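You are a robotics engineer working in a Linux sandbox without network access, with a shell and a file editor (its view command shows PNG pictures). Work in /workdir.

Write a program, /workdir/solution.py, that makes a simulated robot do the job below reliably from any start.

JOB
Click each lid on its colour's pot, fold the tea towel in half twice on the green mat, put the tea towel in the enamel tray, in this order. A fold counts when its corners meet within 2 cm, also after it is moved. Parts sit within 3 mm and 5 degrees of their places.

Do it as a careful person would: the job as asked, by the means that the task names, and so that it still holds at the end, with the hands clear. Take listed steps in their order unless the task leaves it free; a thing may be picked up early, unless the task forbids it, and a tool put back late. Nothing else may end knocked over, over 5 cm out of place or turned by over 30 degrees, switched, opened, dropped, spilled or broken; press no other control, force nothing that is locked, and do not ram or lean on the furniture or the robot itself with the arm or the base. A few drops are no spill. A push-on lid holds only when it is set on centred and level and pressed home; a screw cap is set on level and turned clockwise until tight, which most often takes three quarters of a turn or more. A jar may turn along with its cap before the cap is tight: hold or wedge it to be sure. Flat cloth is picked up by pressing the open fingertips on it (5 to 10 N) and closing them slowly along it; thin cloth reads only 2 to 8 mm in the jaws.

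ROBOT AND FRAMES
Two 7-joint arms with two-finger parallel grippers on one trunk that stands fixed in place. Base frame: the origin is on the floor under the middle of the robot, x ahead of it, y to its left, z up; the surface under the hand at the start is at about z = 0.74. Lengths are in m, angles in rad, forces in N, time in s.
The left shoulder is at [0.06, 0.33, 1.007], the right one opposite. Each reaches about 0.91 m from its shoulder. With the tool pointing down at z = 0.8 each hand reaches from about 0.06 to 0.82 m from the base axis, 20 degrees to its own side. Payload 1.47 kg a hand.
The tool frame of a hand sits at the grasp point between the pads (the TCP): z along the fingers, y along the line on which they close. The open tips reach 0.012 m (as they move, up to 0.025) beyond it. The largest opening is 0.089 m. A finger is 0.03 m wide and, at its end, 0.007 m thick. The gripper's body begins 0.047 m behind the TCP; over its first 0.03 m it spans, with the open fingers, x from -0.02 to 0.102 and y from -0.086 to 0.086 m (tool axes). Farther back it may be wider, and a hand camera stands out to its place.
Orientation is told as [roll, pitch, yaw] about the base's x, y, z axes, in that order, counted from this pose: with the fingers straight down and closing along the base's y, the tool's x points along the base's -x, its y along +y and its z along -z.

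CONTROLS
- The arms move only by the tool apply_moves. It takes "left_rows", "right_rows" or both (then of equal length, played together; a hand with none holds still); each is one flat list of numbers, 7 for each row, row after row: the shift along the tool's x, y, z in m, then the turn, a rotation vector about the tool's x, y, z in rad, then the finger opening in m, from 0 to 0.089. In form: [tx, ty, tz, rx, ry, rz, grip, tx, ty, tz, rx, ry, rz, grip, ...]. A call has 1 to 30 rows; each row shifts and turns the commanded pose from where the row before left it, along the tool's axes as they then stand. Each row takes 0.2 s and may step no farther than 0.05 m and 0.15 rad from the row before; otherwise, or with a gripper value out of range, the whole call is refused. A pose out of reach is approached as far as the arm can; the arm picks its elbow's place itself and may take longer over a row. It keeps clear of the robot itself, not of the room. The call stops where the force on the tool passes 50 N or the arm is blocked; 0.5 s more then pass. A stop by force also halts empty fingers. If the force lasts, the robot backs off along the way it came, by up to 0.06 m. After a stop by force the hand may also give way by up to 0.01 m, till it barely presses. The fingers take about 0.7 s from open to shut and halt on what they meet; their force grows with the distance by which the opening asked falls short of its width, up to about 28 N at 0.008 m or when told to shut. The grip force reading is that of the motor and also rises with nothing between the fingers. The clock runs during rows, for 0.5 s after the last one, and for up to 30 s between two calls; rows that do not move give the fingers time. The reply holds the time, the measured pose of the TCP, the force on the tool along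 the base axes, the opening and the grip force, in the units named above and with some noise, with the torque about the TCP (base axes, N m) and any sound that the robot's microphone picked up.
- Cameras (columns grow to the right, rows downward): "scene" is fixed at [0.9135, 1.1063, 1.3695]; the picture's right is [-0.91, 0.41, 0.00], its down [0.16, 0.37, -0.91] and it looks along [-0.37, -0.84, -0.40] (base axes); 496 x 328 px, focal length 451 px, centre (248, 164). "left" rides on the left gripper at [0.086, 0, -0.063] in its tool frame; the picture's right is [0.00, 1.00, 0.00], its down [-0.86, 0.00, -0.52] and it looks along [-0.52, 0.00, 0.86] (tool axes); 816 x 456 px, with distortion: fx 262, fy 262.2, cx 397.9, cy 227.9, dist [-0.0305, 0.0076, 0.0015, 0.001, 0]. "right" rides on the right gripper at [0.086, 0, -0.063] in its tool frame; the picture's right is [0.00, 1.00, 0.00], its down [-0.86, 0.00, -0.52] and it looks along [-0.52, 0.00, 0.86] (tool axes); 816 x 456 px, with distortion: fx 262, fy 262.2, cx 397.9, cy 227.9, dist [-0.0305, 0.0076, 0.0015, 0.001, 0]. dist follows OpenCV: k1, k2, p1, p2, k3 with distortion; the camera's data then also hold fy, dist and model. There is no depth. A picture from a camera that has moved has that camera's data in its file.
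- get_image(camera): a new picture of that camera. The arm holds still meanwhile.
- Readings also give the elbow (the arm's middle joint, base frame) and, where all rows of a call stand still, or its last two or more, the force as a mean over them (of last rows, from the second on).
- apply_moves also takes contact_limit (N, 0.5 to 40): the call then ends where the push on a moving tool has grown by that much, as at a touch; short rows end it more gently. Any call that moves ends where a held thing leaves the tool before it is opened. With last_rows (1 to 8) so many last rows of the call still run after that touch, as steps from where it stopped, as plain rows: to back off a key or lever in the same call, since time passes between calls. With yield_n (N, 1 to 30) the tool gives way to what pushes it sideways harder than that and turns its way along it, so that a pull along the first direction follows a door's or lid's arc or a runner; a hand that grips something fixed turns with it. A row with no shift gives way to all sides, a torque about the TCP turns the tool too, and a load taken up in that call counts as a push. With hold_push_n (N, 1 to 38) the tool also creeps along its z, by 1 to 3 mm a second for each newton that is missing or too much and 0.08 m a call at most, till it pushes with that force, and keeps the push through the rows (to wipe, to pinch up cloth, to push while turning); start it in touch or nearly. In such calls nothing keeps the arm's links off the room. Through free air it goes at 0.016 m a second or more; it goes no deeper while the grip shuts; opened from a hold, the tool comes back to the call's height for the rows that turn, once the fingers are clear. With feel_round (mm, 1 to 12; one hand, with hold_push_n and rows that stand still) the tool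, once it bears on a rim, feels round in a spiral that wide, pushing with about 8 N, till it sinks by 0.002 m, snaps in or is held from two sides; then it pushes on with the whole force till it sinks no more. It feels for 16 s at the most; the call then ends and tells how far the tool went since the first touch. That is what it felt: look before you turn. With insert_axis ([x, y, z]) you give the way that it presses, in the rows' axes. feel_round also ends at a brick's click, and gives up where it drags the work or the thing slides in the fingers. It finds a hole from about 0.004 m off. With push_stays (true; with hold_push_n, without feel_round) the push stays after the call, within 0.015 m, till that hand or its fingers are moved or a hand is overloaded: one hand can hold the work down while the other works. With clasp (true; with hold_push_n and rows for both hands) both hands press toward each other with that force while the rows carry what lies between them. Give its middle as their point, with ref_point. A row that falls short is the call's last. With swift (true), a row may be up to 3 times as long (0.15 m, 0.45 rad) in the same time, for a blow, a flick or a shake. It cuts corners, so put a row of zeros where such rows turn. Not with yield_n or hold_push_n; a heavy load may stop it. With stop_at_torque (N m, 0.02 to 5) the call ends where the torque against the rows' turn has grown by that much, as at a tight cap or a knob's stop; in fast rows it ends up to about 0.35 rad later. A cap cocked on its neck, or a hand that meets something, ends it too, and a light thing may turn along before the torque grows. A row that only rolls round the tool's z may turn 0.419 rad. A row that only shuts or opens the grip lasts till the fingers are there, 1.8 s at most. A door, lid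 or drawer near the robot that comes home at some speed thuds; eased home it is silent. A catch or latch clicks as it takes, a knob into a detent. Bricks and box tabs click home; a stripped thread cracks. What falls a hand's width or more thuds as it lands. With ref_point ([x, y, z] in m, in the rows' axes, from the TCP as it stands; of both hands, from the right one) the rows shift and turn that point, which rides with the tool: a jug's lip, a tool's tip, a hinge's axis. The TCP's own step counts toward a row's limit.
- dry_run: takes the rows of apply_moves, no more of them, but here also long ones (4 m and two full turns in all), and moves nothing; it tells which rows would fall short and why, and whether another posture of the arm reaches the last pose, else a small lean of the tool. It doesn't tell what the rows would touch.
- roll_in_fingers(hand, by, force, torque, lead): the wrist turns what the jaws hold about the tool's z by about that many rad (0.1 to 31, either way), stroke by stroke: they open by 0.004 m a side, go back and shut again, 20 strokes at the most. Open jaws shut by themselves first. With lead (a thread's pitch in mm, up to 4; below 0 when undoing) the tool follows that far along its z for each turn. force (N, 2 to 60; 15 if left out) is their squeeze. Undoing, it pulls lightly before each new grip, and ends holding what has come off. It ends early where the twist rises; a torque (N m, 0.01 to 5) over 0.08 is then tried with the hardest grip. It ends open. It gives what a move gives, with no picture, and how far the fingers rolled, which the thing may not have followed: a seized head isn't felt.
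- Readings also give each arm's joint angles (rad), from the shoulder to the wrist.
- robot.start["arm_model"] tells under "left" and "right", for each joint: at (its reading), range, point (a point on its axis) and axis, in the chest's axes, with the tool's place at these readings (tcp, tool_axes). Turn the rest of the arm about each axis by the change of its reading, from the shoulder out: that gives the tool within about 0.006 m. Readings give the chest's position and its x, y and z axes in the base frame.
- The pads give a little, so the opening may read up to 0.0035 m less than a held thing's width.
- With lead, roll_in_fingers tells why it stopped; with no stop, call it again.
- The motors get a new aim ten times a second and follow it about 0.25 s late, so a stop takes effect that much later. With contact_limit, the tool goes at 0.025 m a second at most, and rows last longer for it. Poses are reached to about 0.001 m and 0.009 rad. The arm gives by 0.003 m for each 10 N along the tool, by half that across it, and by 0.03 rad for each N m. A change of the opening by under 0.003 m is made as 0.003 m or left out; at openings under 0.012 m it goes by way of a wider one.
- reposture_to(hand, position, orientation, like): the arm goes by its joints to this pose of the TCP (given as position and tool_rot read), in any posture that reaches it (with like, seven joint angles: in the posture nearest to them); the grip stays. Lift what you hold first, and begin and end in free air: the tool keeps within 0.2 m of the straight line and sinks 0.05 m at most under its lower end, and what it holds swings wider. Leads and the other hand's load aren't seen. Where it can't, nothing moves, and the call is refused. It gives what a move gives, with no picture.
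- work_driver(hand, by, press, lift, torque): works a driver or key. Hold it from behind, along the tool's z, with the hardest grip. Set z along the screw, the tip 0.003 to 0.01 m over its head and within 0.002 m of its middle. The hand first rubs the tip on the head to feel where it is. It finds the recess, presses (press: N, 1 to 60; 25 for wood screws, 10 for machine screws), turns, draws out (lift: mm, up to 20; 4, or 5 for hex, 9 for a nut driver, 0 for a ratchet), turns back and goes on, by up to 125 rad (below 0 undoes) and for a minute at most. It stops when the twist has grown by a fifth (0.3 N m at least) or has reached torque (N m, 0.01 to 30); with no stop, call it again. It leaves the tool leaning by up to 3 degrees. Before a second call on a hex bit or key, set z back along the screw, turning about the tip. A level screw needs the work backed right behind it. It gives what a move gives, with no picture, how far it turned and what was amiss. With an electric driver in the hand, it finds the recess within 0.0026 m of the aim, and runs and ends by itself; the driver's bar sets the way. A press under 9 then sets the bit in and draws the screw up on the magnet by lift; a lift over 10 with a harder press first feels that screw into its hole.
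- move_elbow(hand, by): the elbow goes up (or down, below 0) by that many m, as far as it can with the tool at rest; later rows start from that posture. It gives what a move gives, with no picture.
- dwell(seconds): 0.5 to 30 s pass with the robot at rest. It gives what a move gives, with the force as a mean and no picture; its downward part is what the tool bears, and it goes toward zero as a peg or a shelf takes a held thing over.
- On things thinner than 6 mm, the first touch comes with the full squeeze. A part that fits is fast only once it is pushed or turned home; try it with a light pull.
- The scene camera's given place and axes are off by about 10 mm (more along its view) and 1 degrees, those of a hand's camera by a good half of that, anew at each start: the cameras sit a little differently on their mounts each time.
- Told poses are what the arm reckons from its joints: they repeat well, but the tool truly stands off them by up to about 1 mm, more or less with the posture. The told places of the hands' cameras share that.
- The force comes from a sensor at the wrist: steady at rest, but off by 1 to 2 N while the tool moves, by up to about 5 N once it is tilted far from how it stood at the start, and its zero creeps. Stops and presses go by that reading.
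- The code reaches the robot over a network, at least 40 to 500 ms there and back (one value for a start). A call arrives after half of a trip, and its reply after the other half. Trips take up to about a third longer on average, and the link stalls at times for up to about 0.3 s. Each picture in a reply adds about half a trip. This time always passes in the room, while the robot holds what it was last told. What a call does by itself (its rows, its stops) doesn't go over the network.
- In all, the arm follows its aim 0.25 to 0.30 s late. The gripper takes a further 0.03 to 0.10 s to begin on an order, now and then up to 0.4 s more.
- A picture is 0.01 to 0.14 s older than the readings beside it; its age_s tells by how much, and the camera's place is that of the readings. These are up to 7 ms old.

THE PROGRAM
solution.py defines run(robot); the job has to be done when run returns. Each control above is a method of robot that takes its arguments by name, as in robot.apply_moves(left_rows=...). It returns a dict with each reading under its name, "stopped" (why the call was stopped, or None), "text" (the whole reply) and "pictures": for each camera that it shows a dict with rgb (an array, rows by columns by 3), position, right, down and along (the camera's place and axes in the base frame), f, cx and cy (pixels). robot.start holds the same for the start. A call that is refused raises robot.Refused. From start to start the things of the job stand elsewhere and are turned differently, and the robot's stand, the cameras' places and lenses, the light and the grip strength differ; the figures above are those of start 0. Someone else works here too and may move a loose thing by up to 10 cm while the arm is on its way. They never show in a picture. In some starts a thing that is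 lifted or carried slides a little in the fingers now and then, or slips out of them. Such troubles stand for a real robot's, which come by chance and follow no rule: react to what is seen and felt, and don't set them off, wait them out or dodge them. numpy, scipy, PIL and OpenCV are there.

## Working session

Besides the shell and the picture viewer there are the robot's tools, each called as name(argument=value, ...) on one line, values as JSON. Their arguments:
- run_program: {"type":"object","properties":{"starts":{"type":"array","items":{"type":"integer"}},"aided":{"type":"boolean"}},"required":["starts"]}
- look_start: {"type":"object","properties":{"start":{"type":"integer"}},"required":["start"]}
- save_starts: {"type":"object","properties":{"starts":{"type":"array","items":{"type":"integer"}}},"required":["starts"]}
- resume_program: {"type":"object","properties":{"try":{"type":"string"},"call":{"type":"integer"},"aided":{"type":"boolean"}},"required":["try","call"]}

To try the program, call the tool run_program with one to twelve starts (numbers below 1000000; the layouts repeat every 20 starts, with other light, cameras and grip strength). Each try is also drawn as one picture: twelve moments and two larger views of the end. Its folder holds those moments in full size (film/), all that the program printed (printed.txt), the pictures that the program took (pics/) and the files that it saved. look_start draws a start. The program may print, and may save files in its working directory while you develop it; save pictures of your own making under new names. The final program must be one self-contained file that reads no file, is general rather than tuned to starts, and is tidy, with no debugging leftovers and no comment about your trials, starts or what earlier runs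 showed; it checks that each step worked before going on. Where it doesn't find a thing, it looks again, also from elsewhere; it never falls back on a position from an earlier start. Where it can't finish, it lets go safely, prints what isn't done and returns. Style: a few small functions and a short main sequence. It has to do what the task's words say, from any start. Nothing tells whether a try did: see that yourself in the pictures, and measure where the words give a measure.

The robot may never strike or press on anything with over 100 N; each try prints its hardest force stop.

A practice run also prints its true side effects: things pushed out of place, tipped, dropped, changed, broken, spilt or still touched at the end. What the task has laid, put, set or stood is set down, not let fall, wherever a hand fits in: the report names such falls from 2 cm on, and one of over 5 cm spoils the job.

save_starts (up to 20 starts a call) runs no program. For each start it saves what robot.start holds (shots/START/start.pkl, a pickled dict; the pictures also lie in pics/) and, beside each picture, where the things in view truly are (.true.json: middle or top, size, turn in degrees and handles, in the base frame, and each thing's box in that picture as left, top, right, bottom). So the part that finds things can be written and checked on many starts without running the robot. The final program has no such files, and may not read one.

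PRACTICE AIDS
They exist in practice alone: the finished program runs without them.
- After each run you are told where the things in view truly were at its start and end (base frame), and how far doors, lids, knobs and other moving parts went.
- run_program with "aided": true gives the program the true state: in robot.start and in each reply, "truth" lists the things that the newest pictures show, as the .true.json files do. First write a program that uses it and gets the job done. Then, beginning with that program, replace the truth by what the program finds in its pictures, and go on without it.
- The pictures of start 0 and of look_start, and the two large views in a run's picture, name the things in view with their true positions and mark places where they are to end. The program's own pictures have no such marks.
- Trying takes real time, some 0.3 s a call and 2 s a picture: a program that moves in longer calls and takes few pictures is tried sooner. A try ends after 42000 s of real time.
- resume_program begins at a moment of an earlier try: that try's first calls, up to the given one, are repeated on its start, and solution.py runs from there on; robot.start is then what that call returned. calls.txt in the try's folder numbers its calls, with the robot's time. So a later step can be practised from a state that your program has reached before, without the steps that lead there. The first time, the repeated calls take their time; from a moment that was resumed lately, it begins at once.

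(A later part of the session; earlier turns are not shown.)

```bash
cd /workdir; cat src/2_sight.py src/4_towel_sight.py
```

```text
# ---------------------------------------------------------------- cameras

MAT_TINT = np.array([-0.44, -0.17])     # log(red / green), log(blue / green) under white light


class View:
    """A hand camera's picture with its geometry; mount is the camera's error (shift, turn)."""

    def __init__(self, picture, mount):
        self.rgb = picture['rgb']
        self.lens = np.array([[picture['f'], 0, picture['cx']], [0, picture['fy'], picture['cy']], [0, 0, 1.0]])
        self.dist = np.array(picture['dist'], float)
        self.told_axes = Rot.from_matrix(np.array([picture[k] for k in ('right', 'down', 'along')]).T).as_matrix()
        self.told_place = np.array(picture['position'], float)
        self.correct(mount)
        smooth = cv2.GaussianBlur(self.rgb.astype(np.float32), (0, 0), 0.8)
        self.light = smooth[..., 1]
        self.tint = np.log((smooth[..., ::2] + 4) / (smooth[..., 1:2] + 4))
        red, blue = self.tint[..., 0], self.tint[..., 1]
        self.mat = biggest(closed((red < -0.2) & (blue < 0.15) & (blue - red > 0.12) & (self.light > 25), 1))
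        if self.mat.sum() > 2000:
            self.tint -= np.median(self.tint[self.mat], 0) - MAT_TINT

    def correct(self, mount):
        self.place = self.told_place + self.told_axes @ mount[:3]
        self.axes = self.told_axes @ Rot.from_rotvec(mount[3:]).as_matrix()

    def pixel(self, points):
        local = (np.asarray(points, float) - self.place) @ self.axes
        x, y = np.moveaxis(np.clip(local[..., :2] / np.maximum(local[..., 2:], 1e-6), -2.2, 2.2), -1, 0)
        k1, k2, p1, p2, k3 = self.dist
        r2 = x * x + y * y
        radial = 1 + r2 * (k1 + r2 * (k2 + r2 * k3))
        u = x * radial + 2 * p1 * x * y + p2 * (r2 + 2 * x * x)
        v = y * radial + p1 * (r2 + 2 * y * y) + 2 * p2 * x * y
        return np.stack([u, v], -1) * np.diag(self.lens)[:2] + self.lens[:2, 2]

    def rays(self, pixels):
        flat = cv2.undistortPoints(np.asarray(pixels, float).reshape(-1, 1, 2), self.lens, self.dist)[:, 0]
        return np.c_[flat, np.ones(len(flat))]

    def ground(self, rays, z):
        way = rays @ self.axes.T
        return self.place[:2] + way[:, :2] * (z - self.place[2]) / np.minimum(way[:, 2:], -1e-3)

    def read(self, image, xy, z):
        """The values of an image (of this picture's shape) at points of a level plane."""
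        pixels = self.pixel(np.concatenate([xy, np.full_like(xy[..., :1], z)], -1))
        return sample(image, pixels)


def sample(image, pixels):
    spots = np.asarray(pixels, np.float32).reshape(len(pixels), -1, 2)
    values = cv2.remap(image.astype(np.float32), spots, None, cv2.INTER_LINEAR)
    return values.reshape(pixels.shape[:-1] + image.shape[2:])


def grid(low, high, cell):
    return np.stack(np.meshgrid(*[np.arange(a, b, cell) for a, b in zip(low, high)], indexing='ij'), -1)


def morphed(mask, how, radius):
    ball = cv2.getStructuringElement(cv2.MORPH_ELLIPSE, (2 * radius + 1,) * 2)
    return cv2.morphologyEx(mask.astype(np.uint8), how, ball) > 0


def closed(mask, radius):
    return morphed(mask, cv2.MORPH_CLOSE, radius)


def opened(mask, radius):
    return morphed(mask, cv2.MORPH_OPEN, radius)


def biggest(mask):
    count, labels, stats, _ = cv2.connectedComponentsWithStats(mask.astype(np.uint8), connectivity=4)
    return labels == 1 + np.argmax(stats[1:, 4]) if count > 1 else mask


def border(mask):
    """The (column, row) points round a mask's one patch."""
    found = cv2.findContours(mask.astype(np.uint8), cv2.RETR_EXTERNAL, cv2.CHAIN_APPROX_NONE)[0]
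    return max(found, key=len)[:, 0].astype(float) if found else np.zeros((0, 2))


def softened(misfit):
    """Residuals for a least-squares fit that outliers hardly pull."""
    return np.sign(misfit) * np.sqrt(np.log1p(misfit ** 2))


def mat_edge(view):
    """Rays to the points where the mat meets wood."""
    points = border(view.mat)
    if len(points) < 50:
        return np.zeros((0, 3))
    normal = unit(np.roll(points, -4, 0) - np.roll(points, 4, 0))[:, ::-1] * [-1, 1]
    steps = np.arange(-4, 5.01, 0.5)
    colours = sample(view.rgb, points[:, None] + steps[:, None] * normal[:, None])
    redness = colours[..., 0] - colours[..., 1]
    inner, outer = redness[:, :3].mean(1), redness[:, -3:].mean(1)
    share = np.clip((redness - inner[:, None]) / np.maximum(outer - inner, 1)[:, None], 0, 1)
    edge = points + (steps[-1] + 0.25 - 0.5 * share.sum(1))[:, None] * normal
    red, green, blue = (colours[:, -3:].mean(1) + 4).T
    half = np.array(view.mat.shape[::-1]) / 2
    good = (red > 1.12 * green) & (green > 1.15 * blue) & (outer - inner > 25) & (abs(points - half) < half - 7).all(1)
    return view.rays(edge[good][::2]) if good.any() else np.zeros((0, 3))


def calibrate(rig, views):
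    """Fits the mat's place and the cameras' mounts to the mat's edges in [(hand, view), ...]."""
    edges = [mat_edge(view) for _, view in views]
    cells = grid((0, -1), (1.3, 0.7), 0.004)
    green = biggest(opened(np.max([view.read(view.mat, cells, TABLE) > 0.5 for _, view in views], 0), 3))
    if green.sum() < 5000:
        raise Unfinished('the green mat is not in sight')
    middle, _, turn = cv2.minAreaRect(cells[green].astype(np.float32))
    x = np.r_[np.zeros(12), middle, (np.radians(turn) + PI / 4) % (PI / 2) - PI / 4, 0, 0]
    spread = np.tile([0.005] * 3 + [0.01] * 3, 2)

    def cost(x, scale):
        misfit = []
        for (hand, view), rays in zip(views, edges):
            k = HANDS.index(hand)
            view.correct(x[6 * k:6 * k + 6])
            points = view.ground(rays, TABLE)
            off = (abs((points - x[12:14]) @ np.c_[towards(x[14]), across(towards(x[14]))]) - MAT_HALF).max(1)
            distance = np.hypot(norm(points - view.place[:2], axis=1), view.place[2] - TABLE)
            misfit.append(off * 0.4 / distance - x[15 + k])
        return np.r_[0.5 * softened(np.concatenate(misfit) / scale), x[:12] / spread, x[15:] / 0.0003]

    for scale in (0.01, 0.003, 0.001, 0.0005):
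        x = least_squares(cost, x, x_scale=0.003, max_nfev=15, args=(scale,)).x
    rig.mount, rig.mat = {'left': x[:6], 'right': x[6:12]}, x[12:14]
    for hand, view in views:
        view.correct(rig.mount[hand])


# ---------------------------------------------------------------- seeing the towel

LONG, SHORT = 0.433, 0.313      # the towel's edges
STRIPES = 0.038                 # how far its pairs of stripes run from the short edges
CELL = 0.002
Tip = namedtuple('Tip', 'index place inward sharp clean long_edge')


def towel_outline(view, middle, half, z, mat):
    """The towel's outline within a box, anticlockwise and evenly spaced; empty if it isn't there."""
    cells = grid(middle - half, middle + half, CELL)
    red, blue = view.tint[..., 0], view.tint[..., 1]
    yellow = opened((blue < -0.22) & (red > -0.12) & (red < -0.41 * blue) & (view.light > 20), 1)
    yellow = view.read(yellow, cells, z) > 0.5
    not_mat = view.read((red > -0.15) & (view.light > 12), cells, z) > 0.5
    on_mat = (abs(cells - mat) < MAT_HALF - 0.008).all(-1) & (cells[..., 1] < mat[1] + 0.28)
    body = biggest(closed(yellow, 6))
    nearby = morphed(body, cv2.MORPH_DILATE, 20)
    mask = biggest(opened(closed(not_mat & np.where(on_mat, nearby, body) | body & yellow, 1), 1))
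    if mask.sum() * CELL ** 2 < 0.005:
        return np.zeros((0, 2))
    points = cells[0, 0] + border(mask)[:, ::-1] * CELL
    points = (points + np.roll(points, 1, 0) + np.roll(points, -1, 0)) / 3
    run = np.cumsum(norm(points - np.roll(points, 1, 0), axis=1))
    points = np.stack([np.interp(np.arange(0, run[-1], CELL), run, p, period=run[-1]) for p in points.T], 1)
    return points if cv2.contourArea(points.astype(np.float32), True) > 0 else points[::-1]


def area(outline):
    return cv2.contourArea(outline.astype(np.float32))


def fit_line(points):
    """Middle, direction (first to last) and scatter of points along a line."""
    middle = points.mean(0)
    _, sizes, axes = np.linalg.svd(points - middle, full_matrices=False)
    return middle, axes[0] * np.sign(axes[0] @ (points[-1] - points[0])), sizes[1] / np.sqrt(len(points))


def striped(view, corner, short_edge, long_edge):
    """0 to 1: how clearly the stripes run beside this edge of a corner."""
    spots = grid((0.006, -0.03), (0.04, 0.031), CELL) + [0, STRIPES]
    redness = np.median(view.read(view.tint[..., 0], corner + spots @ [short_edge, long_edge], TABLE + 0.004), 0)
    return np.clip((redness[10:21].mean() - max(redness[:7].mean(), redness[-6:].mean())) / 0.08, 0, 1)


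def tips(outline, view):
    """The points that jut out; 'clean' rates each as a true corner that lies flat."""
    def opening(span):
        ahead, behind = unit(np.roll(outline, -span, 0) - outline), unit(np.roll(outline, span, 0) - outline)
        return (heading(behind.T) - heading(ahead.T)) % (2 * PI), unit(ahead + behind)

    jut, inward = 0.7 * opening(10)[0] + 0.3 * opening(25)[0], opening(15)[1]
    found = []
    for i in np.flatnonzero((jut < 2.55) & (jut == np.min([np.roll(jut, k) for k in range(-14, 15)], 0))):
        (p, a, scatter_a), (q, b, scatter_b) = [
            fit_line(np.take(outline, i + way * np.arange(4, 22), 0, mode='wrap')) for way in (1, -1)]
        square, long_edge, corner = bell(a @ b, 0.35), a, outline[i]
        if square > 0.1:
            corner = p + a * np.linalg.solve(np.c_[a, -b], q - p)[0]
            square *= bell(max(scatter_a, scatter_b), 0.0025) * bell(norm(corner - outline[i]), 0.015)
            marks = striped(view, corner, a, b), striped(view, corner, b, a)
            square, long_edge = square * abs(marks[0] - marks[1]), b if marks[0] > marks[1] else a
        found.append(Tip(i, outline[i], inward[i], np.clip(2.55 - jut[i], 0, 1), square, long_edge))
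    return found


def lies_beyond(outline, pair):
    """Whether the towel lies on the far side of the line between two tips."""
    return (outline.mean(0) - pair['left'].place) @ across(pair['right'].place - pair['left'].place) > 0


def best_pair(outline, found):
    """The tips for the two hands: the ends of a long edge if possible, else far-flung ones."""
    def rating(pair):
        left, right = pair['left'], pair['right']
        span, way = norm(right.place - left.place), unit(right.place - left.place)
        overreach = sum(max(norm(from_shoulder(hand, pinch_point(pair[hand]))) - 0.71, 0) for hand in HANDS)
        if span < 0.33 or overreach > 0.04 or way[1] > -0.3:
            return 0
        between = np.roll(outline, -left.index, 0)[:(right.index - left.index) % len(outline)]
        straight = bell(np.percentile(abs((between - left.place) @ across(way)), 80), 0.02)
        pointing = left.clean * bell(norm(left.long_edge - way), 0.3) + right.clean * bell(norm(right.long_edge + way), 0.3)
        edge = (3 if lies_beyond(outline, pair) else 1.5) * pointing + 2 * straight
        return edge * bell(span - 0.42, 0.09) + 0.2 * (left.sharp + right.sharp) + 8 * (min(span, 0.5) - 0.38) - 20 * overreach

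    pair = max(({'left': left, 'right': right} for left in found for right in found), key=rating, default=None)
    return pair if pair and rating(pair) > 0.3 else None


def pinch_point(tip, inset=0.024):
    return tip.place + inset * tip.inward


Sheet = namedtuple('Sheet', 'middle along length widths near far')


def as_sheet(outline):
    """The outline taken as a rectangle: 'along' is its long axis (leftward), and 'widths' and 'near'
    give its width and its near edge's points at even steps from the right end to the left."""
    _, (a, b), turn = cv2.minAreaRect(outline.astype(np.float32))
    along = towards(np.radians(turn) + (PI / 2 if b > a else 0))
    along *= np.sign(along[1] or 1)
    away = -across(along)
    s, t = outline @ along, outline @ away
    ends = np.percentile(s, [4, 96])
    stations = np.linspace(ends[0] + 0.025, ends[1] - 0.025, 21)
    near, far = np.array([[f(t[abs(s - k) < 0.003]) for k in stations] for f in (np.min, np.max)])
    middle = ends.mean() * along + np.median(near + far) / 2 * away
    edges = [np.outer(stations, along) + np.outer(edge, away) for edge in (near, far)]
    return Sheet(middle, along, ends[1] - ends[0], far - near, *edges)


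def exit_point(outline, start, way):
    """Where the line from start along way leaves the outline."""
    close = abs((outline - start) @ across(way)) < 0.012
    reach = (outline[close] - start) @ way
    return start + way * np.median(reach[reach > reach.max() - 0.01])


def sheet_corners(outline):
    """The corners of a spread towel as {(hand, edge): (tip, inward, shortfall)}; edge is -1 near, 1 far.
    The shortfall is how far the tip stays inside the rectangle that the towel's edges mark."""
    def misfit(x):
        local = (outline - x[:2]) @ np.c_[across(towards(x[2])), towards(x[2])]
        return softened((abs(local) - [SHORT / 2, LONG / 2]).max(1) / 0.002)

    sheet = as_sheet(outline)
    x = least_squares(misfit, np.r_[sheet.middle, heading(sheet.along)], x_scale=0.003).x
    found = {}
    for hand in HANDS:
        for edge in (-1, 1):
            sideways, forward = SIDE[hand] * towards(x[2]), -edge * across(towards(x[2]))
            outward = unit(sideways + forward)
            beyond = (outline - x[:2] - sideways * LONG / 2 - forward * SHORT / 2) @ outward
            found[hand, edge] = outline[beyond > beyond.max() - 0.002].mean(0), -outward, -beyond.max()
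    return found
```

```bash
cd /workdir; cat src/6_towel.py
```

```text
# ---------------------------------------------------------------- handling the towel

def near_line(rig):
    """The x on which the towel's near edge is laid."""
    return max(rig.mat[0] - MAT_HALF[0] + 0.02, 0.37)


def look_at_mat(rig):
    """Lifts both hands clear; gives the towel's outline and the view."""
    aims = {'left': at('left', rig.mat + [-0.1, 0.5], 1.02, PI),
            'right': camera_over([max(rig.mat[0] - 0.05, 0.46), rig.mat[1]], 0.5, -PI)}
    rig.go({hand: [rig.nudged(hand, z=max(0, 0.9 - rig.pose(hand)[2])), aims[hand]] for hand in HANDS},
           grip=OPEN, swift=True)
    view = rig.view('right')
    return towel_outline(view, rig.mat, MAT_HALF + 0.1, TABLE + 0.003, rig.mat), view


def squeeze(rig, hands, opening, force):
    """Presses the open fingertips on the cloth and closes them slowly."""
    gaps = [opening, *np.arange(opening, 0.0135, -0.005), 0, 0, 0, 0]
    rig.grip.update(dict.fromkeys(hands, 0))
    rows = [[0.0002 * (-1) ** k, 0, 0, 0, 0, 0, gap] for k, gap in enumerate(gaps)]
    rig.play(dict.fromkeys(hands, rows), hold_push_n=force)


def widen(rig, outward, opening, force=6):
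    """Presses the fingertips on the cloth and parts them: one stays, one strokes it {hand: outward}."""
    rows = {}
    for hand, way in outward.items():
        pose = rig.pose(hand)
        gaps = np.r_[[rig.grip[hand]] * 3, np.linspace(max(rig.grip[hand] + 0.005, 0.014), opening, 10), opening]
        path = np.c_[np.outer(gaps / 2, way), -0.0115 * (gaps / 0.085) ** 3] @ tool_axes(pose[3], pose[4:])
        path[1::2, 0] += 0.0002
        rows[hand] = np.c_[np.diff(path, axis=0), np.zeros((len(gaps) - 1, 3)), gaps[1:]]
    rig.grip.update(dict.fromkeys(outward, opening))
    rig.play(rows, hold_push_n=force)
    rig.go({hand: [rig.pose(hand) + [0, 0, 0.04, 0, 0, 0]] for hand in outward})


def come_down(rig, poses, opening):
    rig.go({hand: [at(hand, pose, pose[2] + 0.06, pose[3])] for hand, pose in poses.items()}, grip=opening, swift=True)
    rig.go({hand: [pose] for hand, pose in poses.items()}, step=0.03)


def pinch(rig, spots, opening=0.045, force=7):
    """Pinches up the cloth at {hand: (xy, yaw)}; tells whether every hand got some."""
    come_down(rig, {hand: touching(hand, xy, TABLE + 0.03, yaw) for hand, (xy, yaw) in spots.items()}, opening)
    squeeze(rig, spots, opening, force)
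    return rig.holds(*spots)


def smooth(rig, corners):
    """Pulls the creases out of corners {hand: (tip, inward, _)}, then strokes their tips flat."""
    outward = {hand: -inward for hand, (_, inward, _) in corners.items()}
    for inset, opening, tilt in ((0.028, 0.045, 0), (0.04, 0.014, 0.035)):
        poses = {}
        for hand, (tip, inward, _) in corners.items():
            yaw = yaw_closing_along(hand, heading(inward), tip)
            poses[hand] = touching(hand, tip + inset * inward, TABLE + 0.029, yaw, -0.035 * inward)
            poses[hand][4:] -= tilt * inward
        come_down(rig, poses, opening)
        widen(rig, outward, 0.085)


def pinch_tips(rig, found, turn):
    """Pinches {hand: tip}, a little deeper after a miss; the wrists keep room for a later turn."""
    for inset in (0.024, 0.033):
        pinch(rig, {hand: (pinch_point(tip, inset), yaw_closing_along(hand, heading(tip.inward), tip.place, turn))
                    for hand, tip in found.items() if not rig.holds(hand)})
        if rig.holds(*found):
            return True
    return False


def pinch_middle(rig, xy, yaw):
    """Pinches up both layers of the doubled towel; any other hold is spread out again."""
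    pinch(rig, {'right': (xy, yaw)}, 0.082, 10)
    rig.go({'right': [at('right', xy, TABLE + 0.07, yaw)]})
    if 0.0027 < rig.gap('right') < 0.0095:
        return True
    rig.go({'right': [touching('right', xy, TABLE + 0.031, yaw)]})
    widen(rig, {'right': np.zeros(2)}, 0.085)
    return False


def let_go(rig, hands, onward=(0, 0)):
    rig.fingers(hands, [0.015, 0.028])
    rig.go({hand: [rig.nudged(hand, *onward, 0.03)] for hand in hands}, step=0.015)


def put_down(rig):
    """Lowers whatever cloth is still held on to the mat and opens the hands."""
    for hand in HANDS:
        pose = rig.pose(hand)
        if rig.holds(hand) and pose[2] > TABLE + 0.06:
            spot = [near_line(rig) + 0.1, rig.mat[1] + 0.12 * SIDE[hand]]
            rig.go({hand: [at(hand, spot, pose[2], pose[3]), at(hand, spot, TABLE + 0.045, pose[3])]})
    shut = [hand for hand in HANDS if rig.grip[hand] == 0]
    if shut:
        let_go(rig, shut)


def drag_out(rig, tip):
    """Lifts the towel by one tip, so that it falls open, and trails it along the mat."""
    turn = (PI / 2 - heading(tip.inward) + PI / 2) % PI - PI / 2
    if pinch_tips(rig, {'right': tip}, turn):
        x, y, yaw = near_line(rig) + 0.1, rig.mat[1], rig.pose('right')[3]
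        lift = [rig.nudged('right', z=0.02), at('right', (tip.place + rig.mat) / 2, 1.05, yaw),
                at('right', (x + 0.04, y + 0.23), 1.31, yaw + turn)]
        path = ((x + 0.04, y + 0.23), 1.27), ((x, y - 0.24), 0.8), ((x, y - 0.27), 0.775)
        if rig.go({'right': lift}):
            rig.go({'right': [at('right', spot, z, yaw + turn) for spot, z in path]})
    put_down(rig)


def lay_out(rig, depth, slack, way):
    """Lifts what both hands hold, draws it taut and lays it on the mat, moving along x that way (1 or -1)."""
    left, right = rig.pose('left'), rig.pose('right')
    span, turn = norm(left[:2] - right[:2]) - 0.012, PI / 2 - heading(left - right)
    yaw = {'left': left[3] + turn, 'right': right[3] + turn}

    def poses(*path):
        return {hand: [at(hand, (x, rig.mat[1] + 0.02 + SIDE[hand] * span / 2), z, yaw[hand]) for x, z in path]
                for hand in HANDS}

    near, closer = near_line(rig), 0.006 * unit(left - right)[:2]
    ways = poses((near + 0.05, TABLE + depth + 0.09))
    for hand in HANDS:
        ways[hand][:0] = [rig.nudged(hand, *(-SIDE[hand] * closer), height) for height in (0.015, 0.08)]
    if not rig.go(ways) or not rig.holds(*HANDS):
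        return False
    rig.go({'right': [rig.nudged('right', y=-0.09)]}, step=0.005, contact_limit=2)
    span = rig.pose('left')[1] - rig.pose('right')[1] - slack
    if span > 0.43 and depth > SHORT / 2:
        depth -= 0.04
    farthest = 0.06 + np.sqrt(0.85 ** 2 - (rig.mat[1] - 0.11) ** 2)
    start, end = (near - 0.11, near + depth) if way > 0 else (min(near + depth + 0.135, farthest), near + 0.025)
    top = TABLE + depth + 0.035
    path = (start, top + 0.04), (start + 0.01 * way, top), (end - 0.04 * way, TABLE + 0.055), (end, TABLE + 0.034)
    if not rig.holds(*HANDS) or not rig.go(poses(*path)) or not rig.holds(*HANDS):
        return False
    if way > 0:
        let_go(rig, HANDS, (0.025, 0))
    else:
        widen(rig, {hand: across(towards(yaw[hand])) * np.sign(np.sin(yaw[hand])) for hand in HANDS}, 0.055)
    rig.free_edge = -way
    return True


def trail(rig, hand, path):
    """Moves what the hand holds through [(xy, height, yaw), ...]; tells whether it is still held."""
    return rig.go({hand: [at(hand, xy, TABLE + height, yaw) for xy, height, yaw in path]}) and rig.holds(hand)


def free_edge(rig, sheet):
    return sheet.near if rig.free_edge < 0 else sheet.far


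def lies_flat(rig, outline):
    sheet = as_sheet(outline)
    return (abs(sheet.length - LONG) < 0.015 and sheet.along[1] > 0.9 and sheet.widths.min() > SHORT - 0.035
            and fit_line(free_edge(rig, sheet))[2] < 0.005)


def smoothed(rig, outline):
    """Smooths the corners of the spread towel; gives its outline once they all lie square, else None."""
    due = sheet_corners(outline)
    for _ in range(3):
        for edge in (-1, 1):
            corners = {hand: due[hand, edge] for hand in HANDS if (hand, edge) in due}
            if corners:
                smooth(rig, corners)
        outline, _ = look_at_mat(rig)
        if not len(outline) or not lies_flat(rig, outline):
            return None
        due = {key: corner for key, corner in sheet_corners(outline).items() if corner[2] > 0.009}
        if not due:
            return outline
    return None


def spread(rig, tangled):
    """Spreads the towel on the mat and gives its outline; a tangled one is first shaken out."""
    pair, turn_over = None, False
    for _ in range(12):
        outline, view = look_at_mat(rig)
        if not len(outline):
            continue
        if lies_flat(rig, outline) and not turn_over:
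            outline, turn_over = smoothed(rig, outline), True
            if outline is not None:
                return outline
            continue
        found = tips(outline, view)
        pair = None if tangled or pair and area(outline) < 0.05 else best_pair(outline, found)
        if pair:
            neat = area(outline) > 0.095 and lies_beyond(outline, pair) and not turn_over
            if pinch_tips(rig, pair, PI / 2 - heading(pair['left'].place - pair['right'].place)):
                lay_out(rig, SHORT - 0.03, 0.01, -1 if neat else 1)
            put_down(rig)
        else:
            drag_out(rig, max(found, key=lambda tip: tip.clean + 2 * norm(tip.place - outline.mean(0))
                              - 20 * max(norm(from_shoulder('right', pinch_point(tip))) - 0.71, 0)))
        tangled = turn_over = False
    raise Unfinished('the towel could not be spread out')


def fold_first(rig, outline):
    """Lifts the towel by the ends of its long middle line and lays it down doubled."""
    sheet = as_sheet(outline)
    middle = free_edge(rig, sheet) + rig.free_edge * across(sheet.along) * SHORT / 2
    turn = PI / 2 - heading(sheet.along)
    spots = {}
    for hand, end in zip(HANDS, (middle[-3:], middle[:3])):
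        outward = SIDE[hand] * sheet.along
        xy = exit_point(outline, end.mean(0), outward) - 0.022 * outward
        spots[hand] = xy, yaw_closing_along(hand, heading(across(outward)), xy, turn)
    done = pinch(rig, spots) and lay_out(rig, SHORT / 2 - 0.01, 0.005, 1)
    put_down(rig)
    return done


def middle_line(outline):
    """Both ends (right, left) of the line that runs along the middle of a folded towel."""
    sheet = as_sheet(outline)
    middle, along, _ = fit_line((sheet.near + sheet.far) / 2)
    return exit_point(outline, middle, -along), exit_point(outline, middle, along)


def fold_second(rig, outline, tray):
    """Lifts the doubled towel by its middle and lays it down doubled again, heading for the tray."""
    right, left = middle_line(outline)
    middle, turn = (right + left) / 2, PI / 2 - heading(left - right)
    yaw = yaw_closing_along('right', heading(left - right), middle, turn)
    if not pinch_middle(rig, middle, yaw):
        return None
    end = np.array([min(tray[0] - 0.01, 0.72), np.clip(0.04, rig.mat[1] + 0.2, rig.mat[1] + 0.28)])
    landing = (0.39, 0.25), (0.37, 0.232), (0.24, 0.185), (0.03, 0.055), (0, 0.034)
    path = [(middle, 0.1, yaw), (middle, 0.26, yaw)] + [(end - [0, back], height, yaw + turn) for back, height in landing]
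    if not trail(rig, 'right', path):
        put_down(rig)
        return None
    let_go(rig, ['right'])
    return end


def carry(rig, fold, tray):
    """Takes the folded towel by its fold and draws it into the tray."""
    come_down(rig, {'left': touching('left', fold, TABLE + 0.033, PI)}, 0.05)
    rig.fingers(['left'], [0.04, 0.03, 0.02, 0.013, 0, 0])
    if not rig.holds('left') and not pinch(rig, {'left': (fold - [0, 0.003], PI)}, 0.055, 10):
        return False
    steps = (-0.16, 0.1), (0.04, 0.1), (0.085, 0.065), (0.11, 0.047)
    if not trail(rig, 'left', [(fold + [0, 0.01], 0.06, PI)] + [(tray + [0, y], height, PI) for y, height in steps]):
        return False
    let_go(rig, ['left'])
    return True
```

```bash
cd /workdir; cat dev/x_base.py dev/x1.py dev/xmk.sh dev/mk.sh dev/wrap.py dev/m_towel.py; tail -60 runs/044_start17/solution.py
```

```text
import re as _re, os as _os
def boot(robot, rundir):
    L = open('/workdir/runs/%s/log.txt' % rundir).read(); x = np.array(_re.findall(r'\nmat \[([^\]]*)\]', L)[-1].split(), float)
    rig = Rig(robot); rig.mount = {'left': x[:6], 'right': x[6:12]}; rig.mat = x[12:14]
    for h in HANDS: rig.grip[h] = 0 if rig.gap(h) < 0.013 else rig.gap(h)
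    return rig
def corners(rig, tag, hand='right'):
    T = [x for x in rig.last.get('truth') or [] if x['name'] == 'tea towel']
    if T:
        C = np.array(T[0]['own_corners']); p = rig.pose(hand)
        log('C', tag, np.round(1e3 * (C - [p[0], p[1], 0.74])).astype(int).tolist(), 'max', int(1e3 * max(norm(a - b) for a in C for b in C)))
def variant(n):
    for k in range(n):
        try: _os.mkdir('/workdir/dev/lock/%d' % k); return k
        except FileExistsError: pass
    return n - 1
def wait(rig, hand, n=5):
    rig.play({hand: [[0] * 6 + [rig.grip[hand]]] * n})
def true_corners(rig):
    return np.array([x for x in rig.last['truth'] if x['name'] == 'tea towel'][0]['own_corners'])
def narrow(rig, hand, start, end, force, bias=np.zeros(2), n=8):
    pose = rig.pose(hand)
    gaps = np.r_[[start] * 3, np.linspace(start, end, n + 1)[1:], end]
    path = np.c_[np.outer(gaps / 2, bias), -0.0115 * (gaps / 0.085) ** 3] @ tool_axes(pose[3], pose[4:])
    path[1::2, 0] += 0.0002
    rig.grip[hand] = end
    rig.play({hand: np.c_[np.diff(path, axis=0), np.zeros((len(gaps) - 1, 3)), gaps[1:]]}, hold_push_n=force)
def square_up(rig, hand, tip, inward, depth, ends, floor=TABLE, force=4):
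    yaw = yaw_closing_along(hand, heading(across(inward)), tip)
    come_down(rig, {hand: touching(hand, tip + (depth - 0.015) * inward, floor + 0.018, yaw)}, 0.085)
    gap = 0.085
    for end in ends:
        narrow(rig, hand, gap, end, force, n=max(2, int((gap - end) / 0.005))); gap = end; corners(rig, 'narrowed %.3f' % end, hand)
    rig.go({hand: [rig.pose(hand) + [0, 0, 0.002, 0, 0, 0], rig.pose(hand) + [0, 0, 0.05, 0, 0, 0]]}, grip=gap + 0.008)
    corners(rig, 'squared', hand)
def slide(rig, hand, xy, yaw, shift, floor=TABLE, force=4, opening=0.06):
    come_down(rig, {hand: touching(hand, xy, floor + 0.03, yaw)}, opening)
    pose = rig.pose(hand); n = int(norm(shift) / 0.003) + 1
    step = np.r_[shift / n, 0] @ tool_axes(pose[3], pose[4:])
    rig.play({hand: [[0.0002 * (-1) ** k, 0, 0, 0, 0, 0, opening] for k in range(4)] + [[*step, 0, 0, 0, opening]] * n}, hold_push_n=force)
    corners(rig, 'slid', hand)
    rig.go({hand: [rig.pose(hand) + [0, 0, 0.05, 0, 0, 0]]}); corners(rig, 'lifted', hand)
def fence(rig, hand, edge, inward, ends, floor=TABLE, force=5):
    """edge: point on the protruding end; the outer finger lands on it, the inner one stays."""
    yaw = yaw_closing_along(hand, heading(inward), edge)
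    come_down(rig, {hand: touching(hand, edge + (0.0425 + 0.004) * inward, floor + 0.021, yaw)}, 0.085)
    gap = 0.085
    for end in ends:
        narrow(rig, hand, gap, end, force, bias=-inward, n=max(2, int((gap - end) / 0.005))); gap = end; corners(rig, 'fence %.3f' % end, hand)
    rig.go({hand: [rig.pose(hand) + [0, 0, 0.05, 0, 0, 0]]}, step=0.02)
    corners(rig, 'fenced', hand)
def park(rig, hand):
    rig.go({hand: [at(hand, (0.35, 0.47 * SIDE[hand]), 1.05, SIDE[hand] * PI)]}, swift=True)
def sweep(rig, hand, outward, gaps, force):
    """Pressed finger move; the finger on the outward side moves, the other stays."""
    pose, gaps = rig.pose(hand), np.asarray(gaps, float)
    real = np.maximum(gaps, 0.005)
    path = np.c_[np.outer(real / 2, outward), -0.0115 * (real / 0.085) ** 3] @ tool_axes(pose[3], pose[4:])
    path[1::2, 0] += 0.0002
    rig.grip[hand] = gaps[-1]
    rig.play({hand: np.c_[np.diff(path, axis=0), np.zeros((len(gaps) - 1, 3)), gaps[1:]]}, hold_push_n=force)
def grab_end(rig, hand, edge, outward, floor, depth=0.06, force=7):
    opening = depth + 0.008
    yaw = yaw_closing_along(hand, heading(outward), edge)
    come_down(rig, {hand: touching(hand, edge + (opening / 2 - depth) * outward, floor + 0.029, yaw)}, opening)
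    sweep(rig, hand, outward, [opening] * 4 + list(np.linspace(opening, 0.014, 11)[1:]) + [0] * 4, force)
    return yaw
def drop_end(rig, hand, outward, opening=0.075, force=6):
    sweep(rig, hand, outward, [0] * 4 + list(np.linspace(0.014, opening, 10)) + [opening], force)
    corners(rig, 'stroked', hand)
    rig.go({hand: [rig.pose(hand) + [0, 0, 0.04, 0, 0, 0]]})
def pair(centre, way, span, z, leans):
    """way: heading of the strip; left takes the near side"""
    side = across(towards(way)); out = {}
    for hand, lean in zip(HANDS, leans):
        s = SIDE[hand] * side
        out[hand] = at(hand, centre + s * (span / 2 - 0.015), z + 0.015 * np.sin(lean), way - PI / 2 - (PI if hand == 'right' else 0), -s * lean)
    return out
def both(rig, *poses, **kw):
    return rig.go({h: [p[h] for p in poses] for h in HANDS}, **kw)
def close_pressed(rig, hands, start, end, force, settle=3):
    n = max(2, int(round((start - end) / 0.005)))
    gaps = np.r_[[start] * settle, np.linspace(start, end, n + 1)[1:], end]
    rig.grip.update(dict.fromkeys(hands, end))
    rig.play(dict.fromkeys(hands, [[0.0002 * (-1) ** k, 0, 0, 0, 0, 0, g] for k, g in enumerate(gaps)]), hold_push_n=force)
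def lengths(rig, tag, d):
    C = true_corners(rig)[[0, 3, 2, 1]]; T = [x for x in rig.last['truth'] if x['name'] == 'tea towel'][0]
    log('L', tag, 'along', np.round(-1e3 * (C[:, :2] - C[0, :2]) @ d).tolist(), 'side', np.round(1e3 * (C[:, :2] - C[0, :2]) @ across(d)).tolist(), 'z', np.round(1e3 * (C[:, 2] - 0.74)).tolist(),
        'max', int(1e3 * max(norm(a - b) for a in C for b in C)), 'top', T['top_z'], 'c0', C[0, :2])
def jog(rig, hand, stop, d, travel, floor=TABLE, tilt=0.08, force=5, hold=0.015):
    opening = travel + hold
    pose = touching(hand, stop + d * opening / 2, floor + 0.032, yaw_closing_along(hand, heading(d), stop))
    pose[4:] += tilt * d; pose[:2] -= 0.024 * tilt * d
    come_down(rig, {hand: pose}, opening)
    sweep(rig, hand, d, [opening] * 5 + list(np.linspace(opening, hold, int(travel / 0.004) + 2)[1:]) + [hold] * 2, force); lengths(rig, 'jogged', d); rig.view(hand)
    rig.go({hand: [rig.pose(hand) + [0, 0, 0.05, 0, 0, 0]]}); lengths(rig, 'lifted', d)
def run(robot):
    rig = boot(robot, '017_start17'); v = variant(2)
    view = rig.view('right'); outline = towel_outline(view, rig.mat, MAT_HALF + 0.1, TABLE + 0.01, rig.mat)
    right, left = middle_line(outline); d = unit(left - right); log(right, left, d); lengths(rig, 'start', d)
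    park(rig, 'right'); tray = np.array([0.5, 0.27]); Y = np.array([0, 1.0])
    yaw = grab_end(rig, 'left', left, d, TABLE + 0.003, depth=0.065, force=7); lengths(rig, 'grabbed', d); rig.view('left')
    turn = PI / 2 - heading(d); p = rig.pose('left')[:2]
    path = [(p + 0.02 * d, 0.025, yaw), (tray - [0, 0.18], 0.055, yaw + turn), (tray - [0, 0.1], 0.055, yaw + turn), (tray + [0, 0.03], 0.05, yaw + turn), (tray + [0, 0.07], 0.022, yaw + turn)]
    for k, (xy, h, w) in enumerate(path):
        rig.go({'left': [at('left', xy, TABLE + 0.026 + h, w)]}, step=0.03); lengths(rig, 'way%d' % k, Y)
    rig.view('left')
    drop_end(rig, 'left', Y, 0.05, 4); lengths(rig, 'dropped', Y)
    rig.go({'left': [rig.nudged('left', z=0.05), camera_over(tray - [0.03, 0], 0.27, PI)]}, grip=OPEN, swift=True); rig.view('left')
#!/bin/bash
cd /workdir; cat dev/x_base.py $1 > /tmp/x_main.py; dev/mk.sh /tmp/x_main.py "$2"
#!/bin/bash
# usage: mk.sh main.py "traced names"
cd /workdir; { cat src/[0-6]_*.py; cat $1; echo "TRACE = '$2'.split()"; cat dev/wrap.py; } > solution.py; python3 -m pyflakes solution.py 2>/dev/null; python3 -c "import ast;ast.parse(open('/workdir/solution.py').read())"


# ======== development wrapper
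import pickle as _pickle, time as _time
_LOG = open('log.txt', 'w')
def log(*a): print(*a, file=_LOG, flush=True)
def _short(v):
    if isinstance(v, np.ndarray): return str(v.round(4).tolist()) if v.size < 13 else '<%s>' % (v.shape,)
    if isinstance(v, (float, np.floating)): return '%.4f' % v
    if isinstance(v, dict): return '{' + ', '.join('%s: %s' % (k, _short(x)) for k, x in v.items()) + '}'
    if isinstance(v, (list, tuple)): return '(' + ', '.join(map(_short, v[:8])) + ')'
    if isinstance(v, (Rig, View)): return type(v).__name__
    return str(v)
def _towel(r):
    T = [x for x in r.get('truth') or [] if x['name'] == 'tea towel']
    if not T: return ''
    C = np.array(T[0]['own_corners'])
    return 'D%s Z%s' % ([int(1e3 * norm(C[i] - C[j])) for i, j in ((0, 3), (1, 2), (0, 1), (2, 3), (0, 2), (1, 3))], [int(round(1e3 * (z - 0.74))) for z in C[:, 2]])
class _Proxy:
    def __init__(s, robot): s._r = robot; s.start = robot.start; s.Refused = robot.Refused; s.n = 0; s.k = 0; s.rig = None
    def __getattr__(s, name):
        f = getattr(s._r, name)
        def call(**kw):
            t = _time.time(); r = f(**kw); s.k += 1
            if name == 'get_image':
                s.n += 1; _pickle.dump(r, open('shot%03d_%s.pkl' % (s.n, kw['camera']), 'wb'))
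                T = [x for x in r.get('truth') or [] if x['name'] == 'tea towel']; extra = ''
                if T:
                    C = np.array(T[0]['own_corners'])
                    extra = '%s open %.2f d %s' % (C.tolist(), T[0]['lies_open'], [int(1e3 * norm(C[i] - C[j])) for i, j in ((0, 3), (1, 2), (0, 1), (2, 3), (0, 2), (1, 3))])
                log('  #%d shot%03d_%s' % (s.k, s.n, kw['camera']), extra)
            else:
                hs = [h for h in HANDS if h + '_rows' in kw or kw.get('hand') == h]
                log('  #%d t=%.1f real %.0f' % (s.k, r['time_s'], _time.time() - t), *['%s %s %s F%s gap %.4f %s' % (h[0], r[h + '_position'], np.round(r[h + '_tool_rot'], 2).tolist(), r[h + '_wrist_force'], r[h + '_finger_gap'], r[h + '_gripper_force']) for h in hs],
                    {k: v for k, v in kw.items() if 'rows' not in k and k != 'swift'} or '', r['stopped'] or '', *[l for l in r['text'].split('\n') if 'heard' in l or 'short' in l or 'felt' in l or 'feel' in l], _towel(r))
            return r
        return call
def _trace(name):
    f = globals()[name]
    def g(*a, **kw):
        log('>', name, ', '.join(_short(x) for x in a if not isinstance(x, (Rig, View))))
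        r = f(*a, **kw)
        log('<', name, _short(r))
        if name == 'calibrate': log('mat', np.r_[a[0].mount['left'], a[0].mount['right'], a[0].mat].round(4))
        return r
    globals()[name] = g
for _n in TRACE: _trace(_n)
_run = run
def run(robot):
    try: _run(_Proxy(robot))
    except Unfinished as e: log('UNFINISHED', e)
    except Exception:
        import traceback; log(traceback.format_exc()); raise
def survey(rig):
    V = [(h, View(rig.robot.start['pictures'][h], np.zeros(6))) for h in HANDS]
    rig.go({'left': [at('left', (0.4, 0.33), 1.1, PI, np.array([0.2, 0]))], 'right': [at('right', (0.45, -0.22), 1.15, -PI, np.array([0.35, 0]))]}, swift=True)
    V += [(h, rig.view(h)) for h in HANDS]
    calibrate(rig, V)
    rack = rig.mat + [-0.18, 0.49]
    for l, r in ((at('left', rack + [0, -0.1], 0.95, PI / 2), camera_over(rig.mat + [-0.1, -0.05], 0.47, -PI / 2)),
                 (at('left', rack + [0, 0.08], 0.95, 1.5 * PI), camera_over(rig.mat + [-0.1, -0.1], 0.4, -1.5 * PI)),
                 (camera_over(rig.mat + [-0.03, 0.28], 0.45, PI), camera_over(rig.mat + [-0.05, -0.12], 0.45, -PI))):
        rig.go({'left': [l], 'right': [r]}, swift=True)
        V += [(h, rig.view(h)) for h in HANDS]
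    calibrate(rig, V)
def run(robot):
    rig = Rig(robot)
    survey(rig)
    tangled = False
    for _ in range(1):
        outline = spread(rig, tangled); tangled = True; s = as_sheet(outline); log('FLAT', round(s.length, 4), s.widths.round(3).tolist())
        if not fold_first(rig, outline): continue
        outline, view = look_at_mat(rig); s = as_sheet(outline)
        log('STRIP', round(s.length, 4), s.widths.round(3).tolist())
        if s.widths.max() > 0.21 or abs(s.length - LONG) > 0.04: continue
        if not fold_second(rig, outline): continue
        outline, view = look_at_mat(rig); s = as_sheet(outline)
        log('PACKET', round(s.length, 4), s.widths.round(3).tolist())
        if s.widths.max() > 0.22 or abs(s.length - LONG / 2) > 0.04: continue
        tray = rig.mat + [0.05, 0.49]
        carry(rig, outline, tray)
        rig.go({'left': [rig.nudged('left', z=0.1), camera_over(tray - [0.03, 0], 0.3, PI)]}, grip=OPEN, swift=True); rig.view('left')
        return
    both(rig, *[pair(E - b * d, lay, S, TABLE + h, l) for b, h, l in ((0.035, 0.06, L), (0.01, 0.04, L))], step=0.025); lengths(rig, 'land', d); rig.view('left')
    both(rig, pair(E, lay, S, TABLE + 0.037, L), step=0.01); lengths(rig, 'land2', d)
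    rig.fingers(HANDS, [0.028]); lengths(rig, 'opened', d)
    both(rig, pair(E + 0.01 * d, lay, S, 0.8, L), step=0.015); lengths(rig, 'released', d); rig.view('left')
    both(rig, pair(E, lay, 0.35, 0.92, L), swift=True)
    rig.go({'left': [at('left', (0.35, 0.3), 1.0, PI / 2)], 'right': [camera_over(E - 0.1 * d, 0.3, -PI)]}, swift=True, grip=OPEN); rig.view('right')
TRACE = ''.split()


# ======== development wrapper
import pickle as _pickle, time as _time
_LOG = open('log.txt', 'w')
def log(*a): print(*a, file=_LOG, flush=True)
def _short(v):
    if isinstance(v, np.ndarray): return str(v.round(4).tolist()) if v.size < 13 else '<%s>' % (v.shape,)
    if isinstance(v, (float, np.floating)): return '%.4f' % v
    if isinstance(v, dict): return '{' + ', '.join('%s: %s' % (k, _short(x)) for k, x in v.items()) + '}'
    if isinstance(v, (list, tuple)): return '(' + ', '.join(map(_short, v[:8])) + ')'
    if isinstance(v, (Rig, View)): return type(v).__name__
    return str(v)
def _towel(r):
    T = [x for x in r.get('truth') or [] if x['name'] == 'tea towel']
    if not T: return ''
    C = np.array(T[0]['own_corners'])
    return 'D%s Z%s' % ([int(1e3 * norm(C[i] - C[j])) for i, j in ((0, 3), (1, 2), (0, 1), (2, 3), (0, 2), (1, 3))], [int(round(1e3 * (z - 0.74))) for z in C[:, 2]])
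class _Proxy:
    def __init__(s, robot): s._r = robot; s.start = robot.start; s.Refused = robot.Refused; s.n = 0; s.k = 0; s.rig = None
    def __getattr__(s, name):
        f = getattr(s._r, name)
        def call(**kw):
            t = _time.time(); r = f(**kw); s.k += 1
            if name == 'get_image':
                s.n += 1; _pickle.dump(r, open('shot%03d_%s.pkl' % (s.n, kw['camera']), 'wb'))
                T = [x for x in r.get('truth') or [] if x['name'] == 'tea towel']; extra = ''
                if T:
                    C = np.array(T[0]['own_corners'])
                    extra = '%s open %.2f d %s' % (C.tolist(), T[0]['lies_open'], [int(1e3 * norm(C[i] - C[j])) for i, j in ((0, 3), (1, 2), (0, 1), (2, 3), (0, 2), (1, 3))])
                log('  #%d shot%03d_%s' % (s.k, s.n, kw['camera']), extra)
            else:
                hs = [h for h in HANDS if h + '_rows' in kw or kw.get('hand') == h]
                log('  #%d t=%.1f real %.0f' % (s.k, r['time_s'], _time.time() - t), *['%s %s %s F%s gap %.4f %s' % (h[0], r[h + '_position'], np.round(r[h + '_tool_rot'], 2).tolist(), r[h + '_wrist_force'], r[h + '_finger_gap'], r[h + '_gripper_force']) for h in hs],
                    {k: v for k, v in kw.items() if 'rows' not in k and k != 'swift'} or '', r['stopped'] or '', *[l for l in r['text'].split('\n') if 'heard' in l or 'short' in l or 'felt' in l or 'feel' in l], _towel(r))
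            return r
        return call
def _trace(name):
    f = globals()[name]
    def g(*a, **kw):
        log('>', name, ', '.join(_short(x) for x in a if not isinstance(x, (Rig, View))))
        r = f(*a, **kw)
        log('<', name, _short(r))
        if name == 'calibrate': log('mat', np.r_[a[0].mount['left'], a[0].mount['right'], a[0].mat].round(4))
        return r
    globals()[name] = g
for _n in TRACE: _trace(_n)
_run = run
def run(robot):
    try: _run(_Proxy(robot))
    except Unfinished as e: log('UNFINISHED', e)
    except Exception:
        import traceback; log(traceback.format_exc()); raise
```

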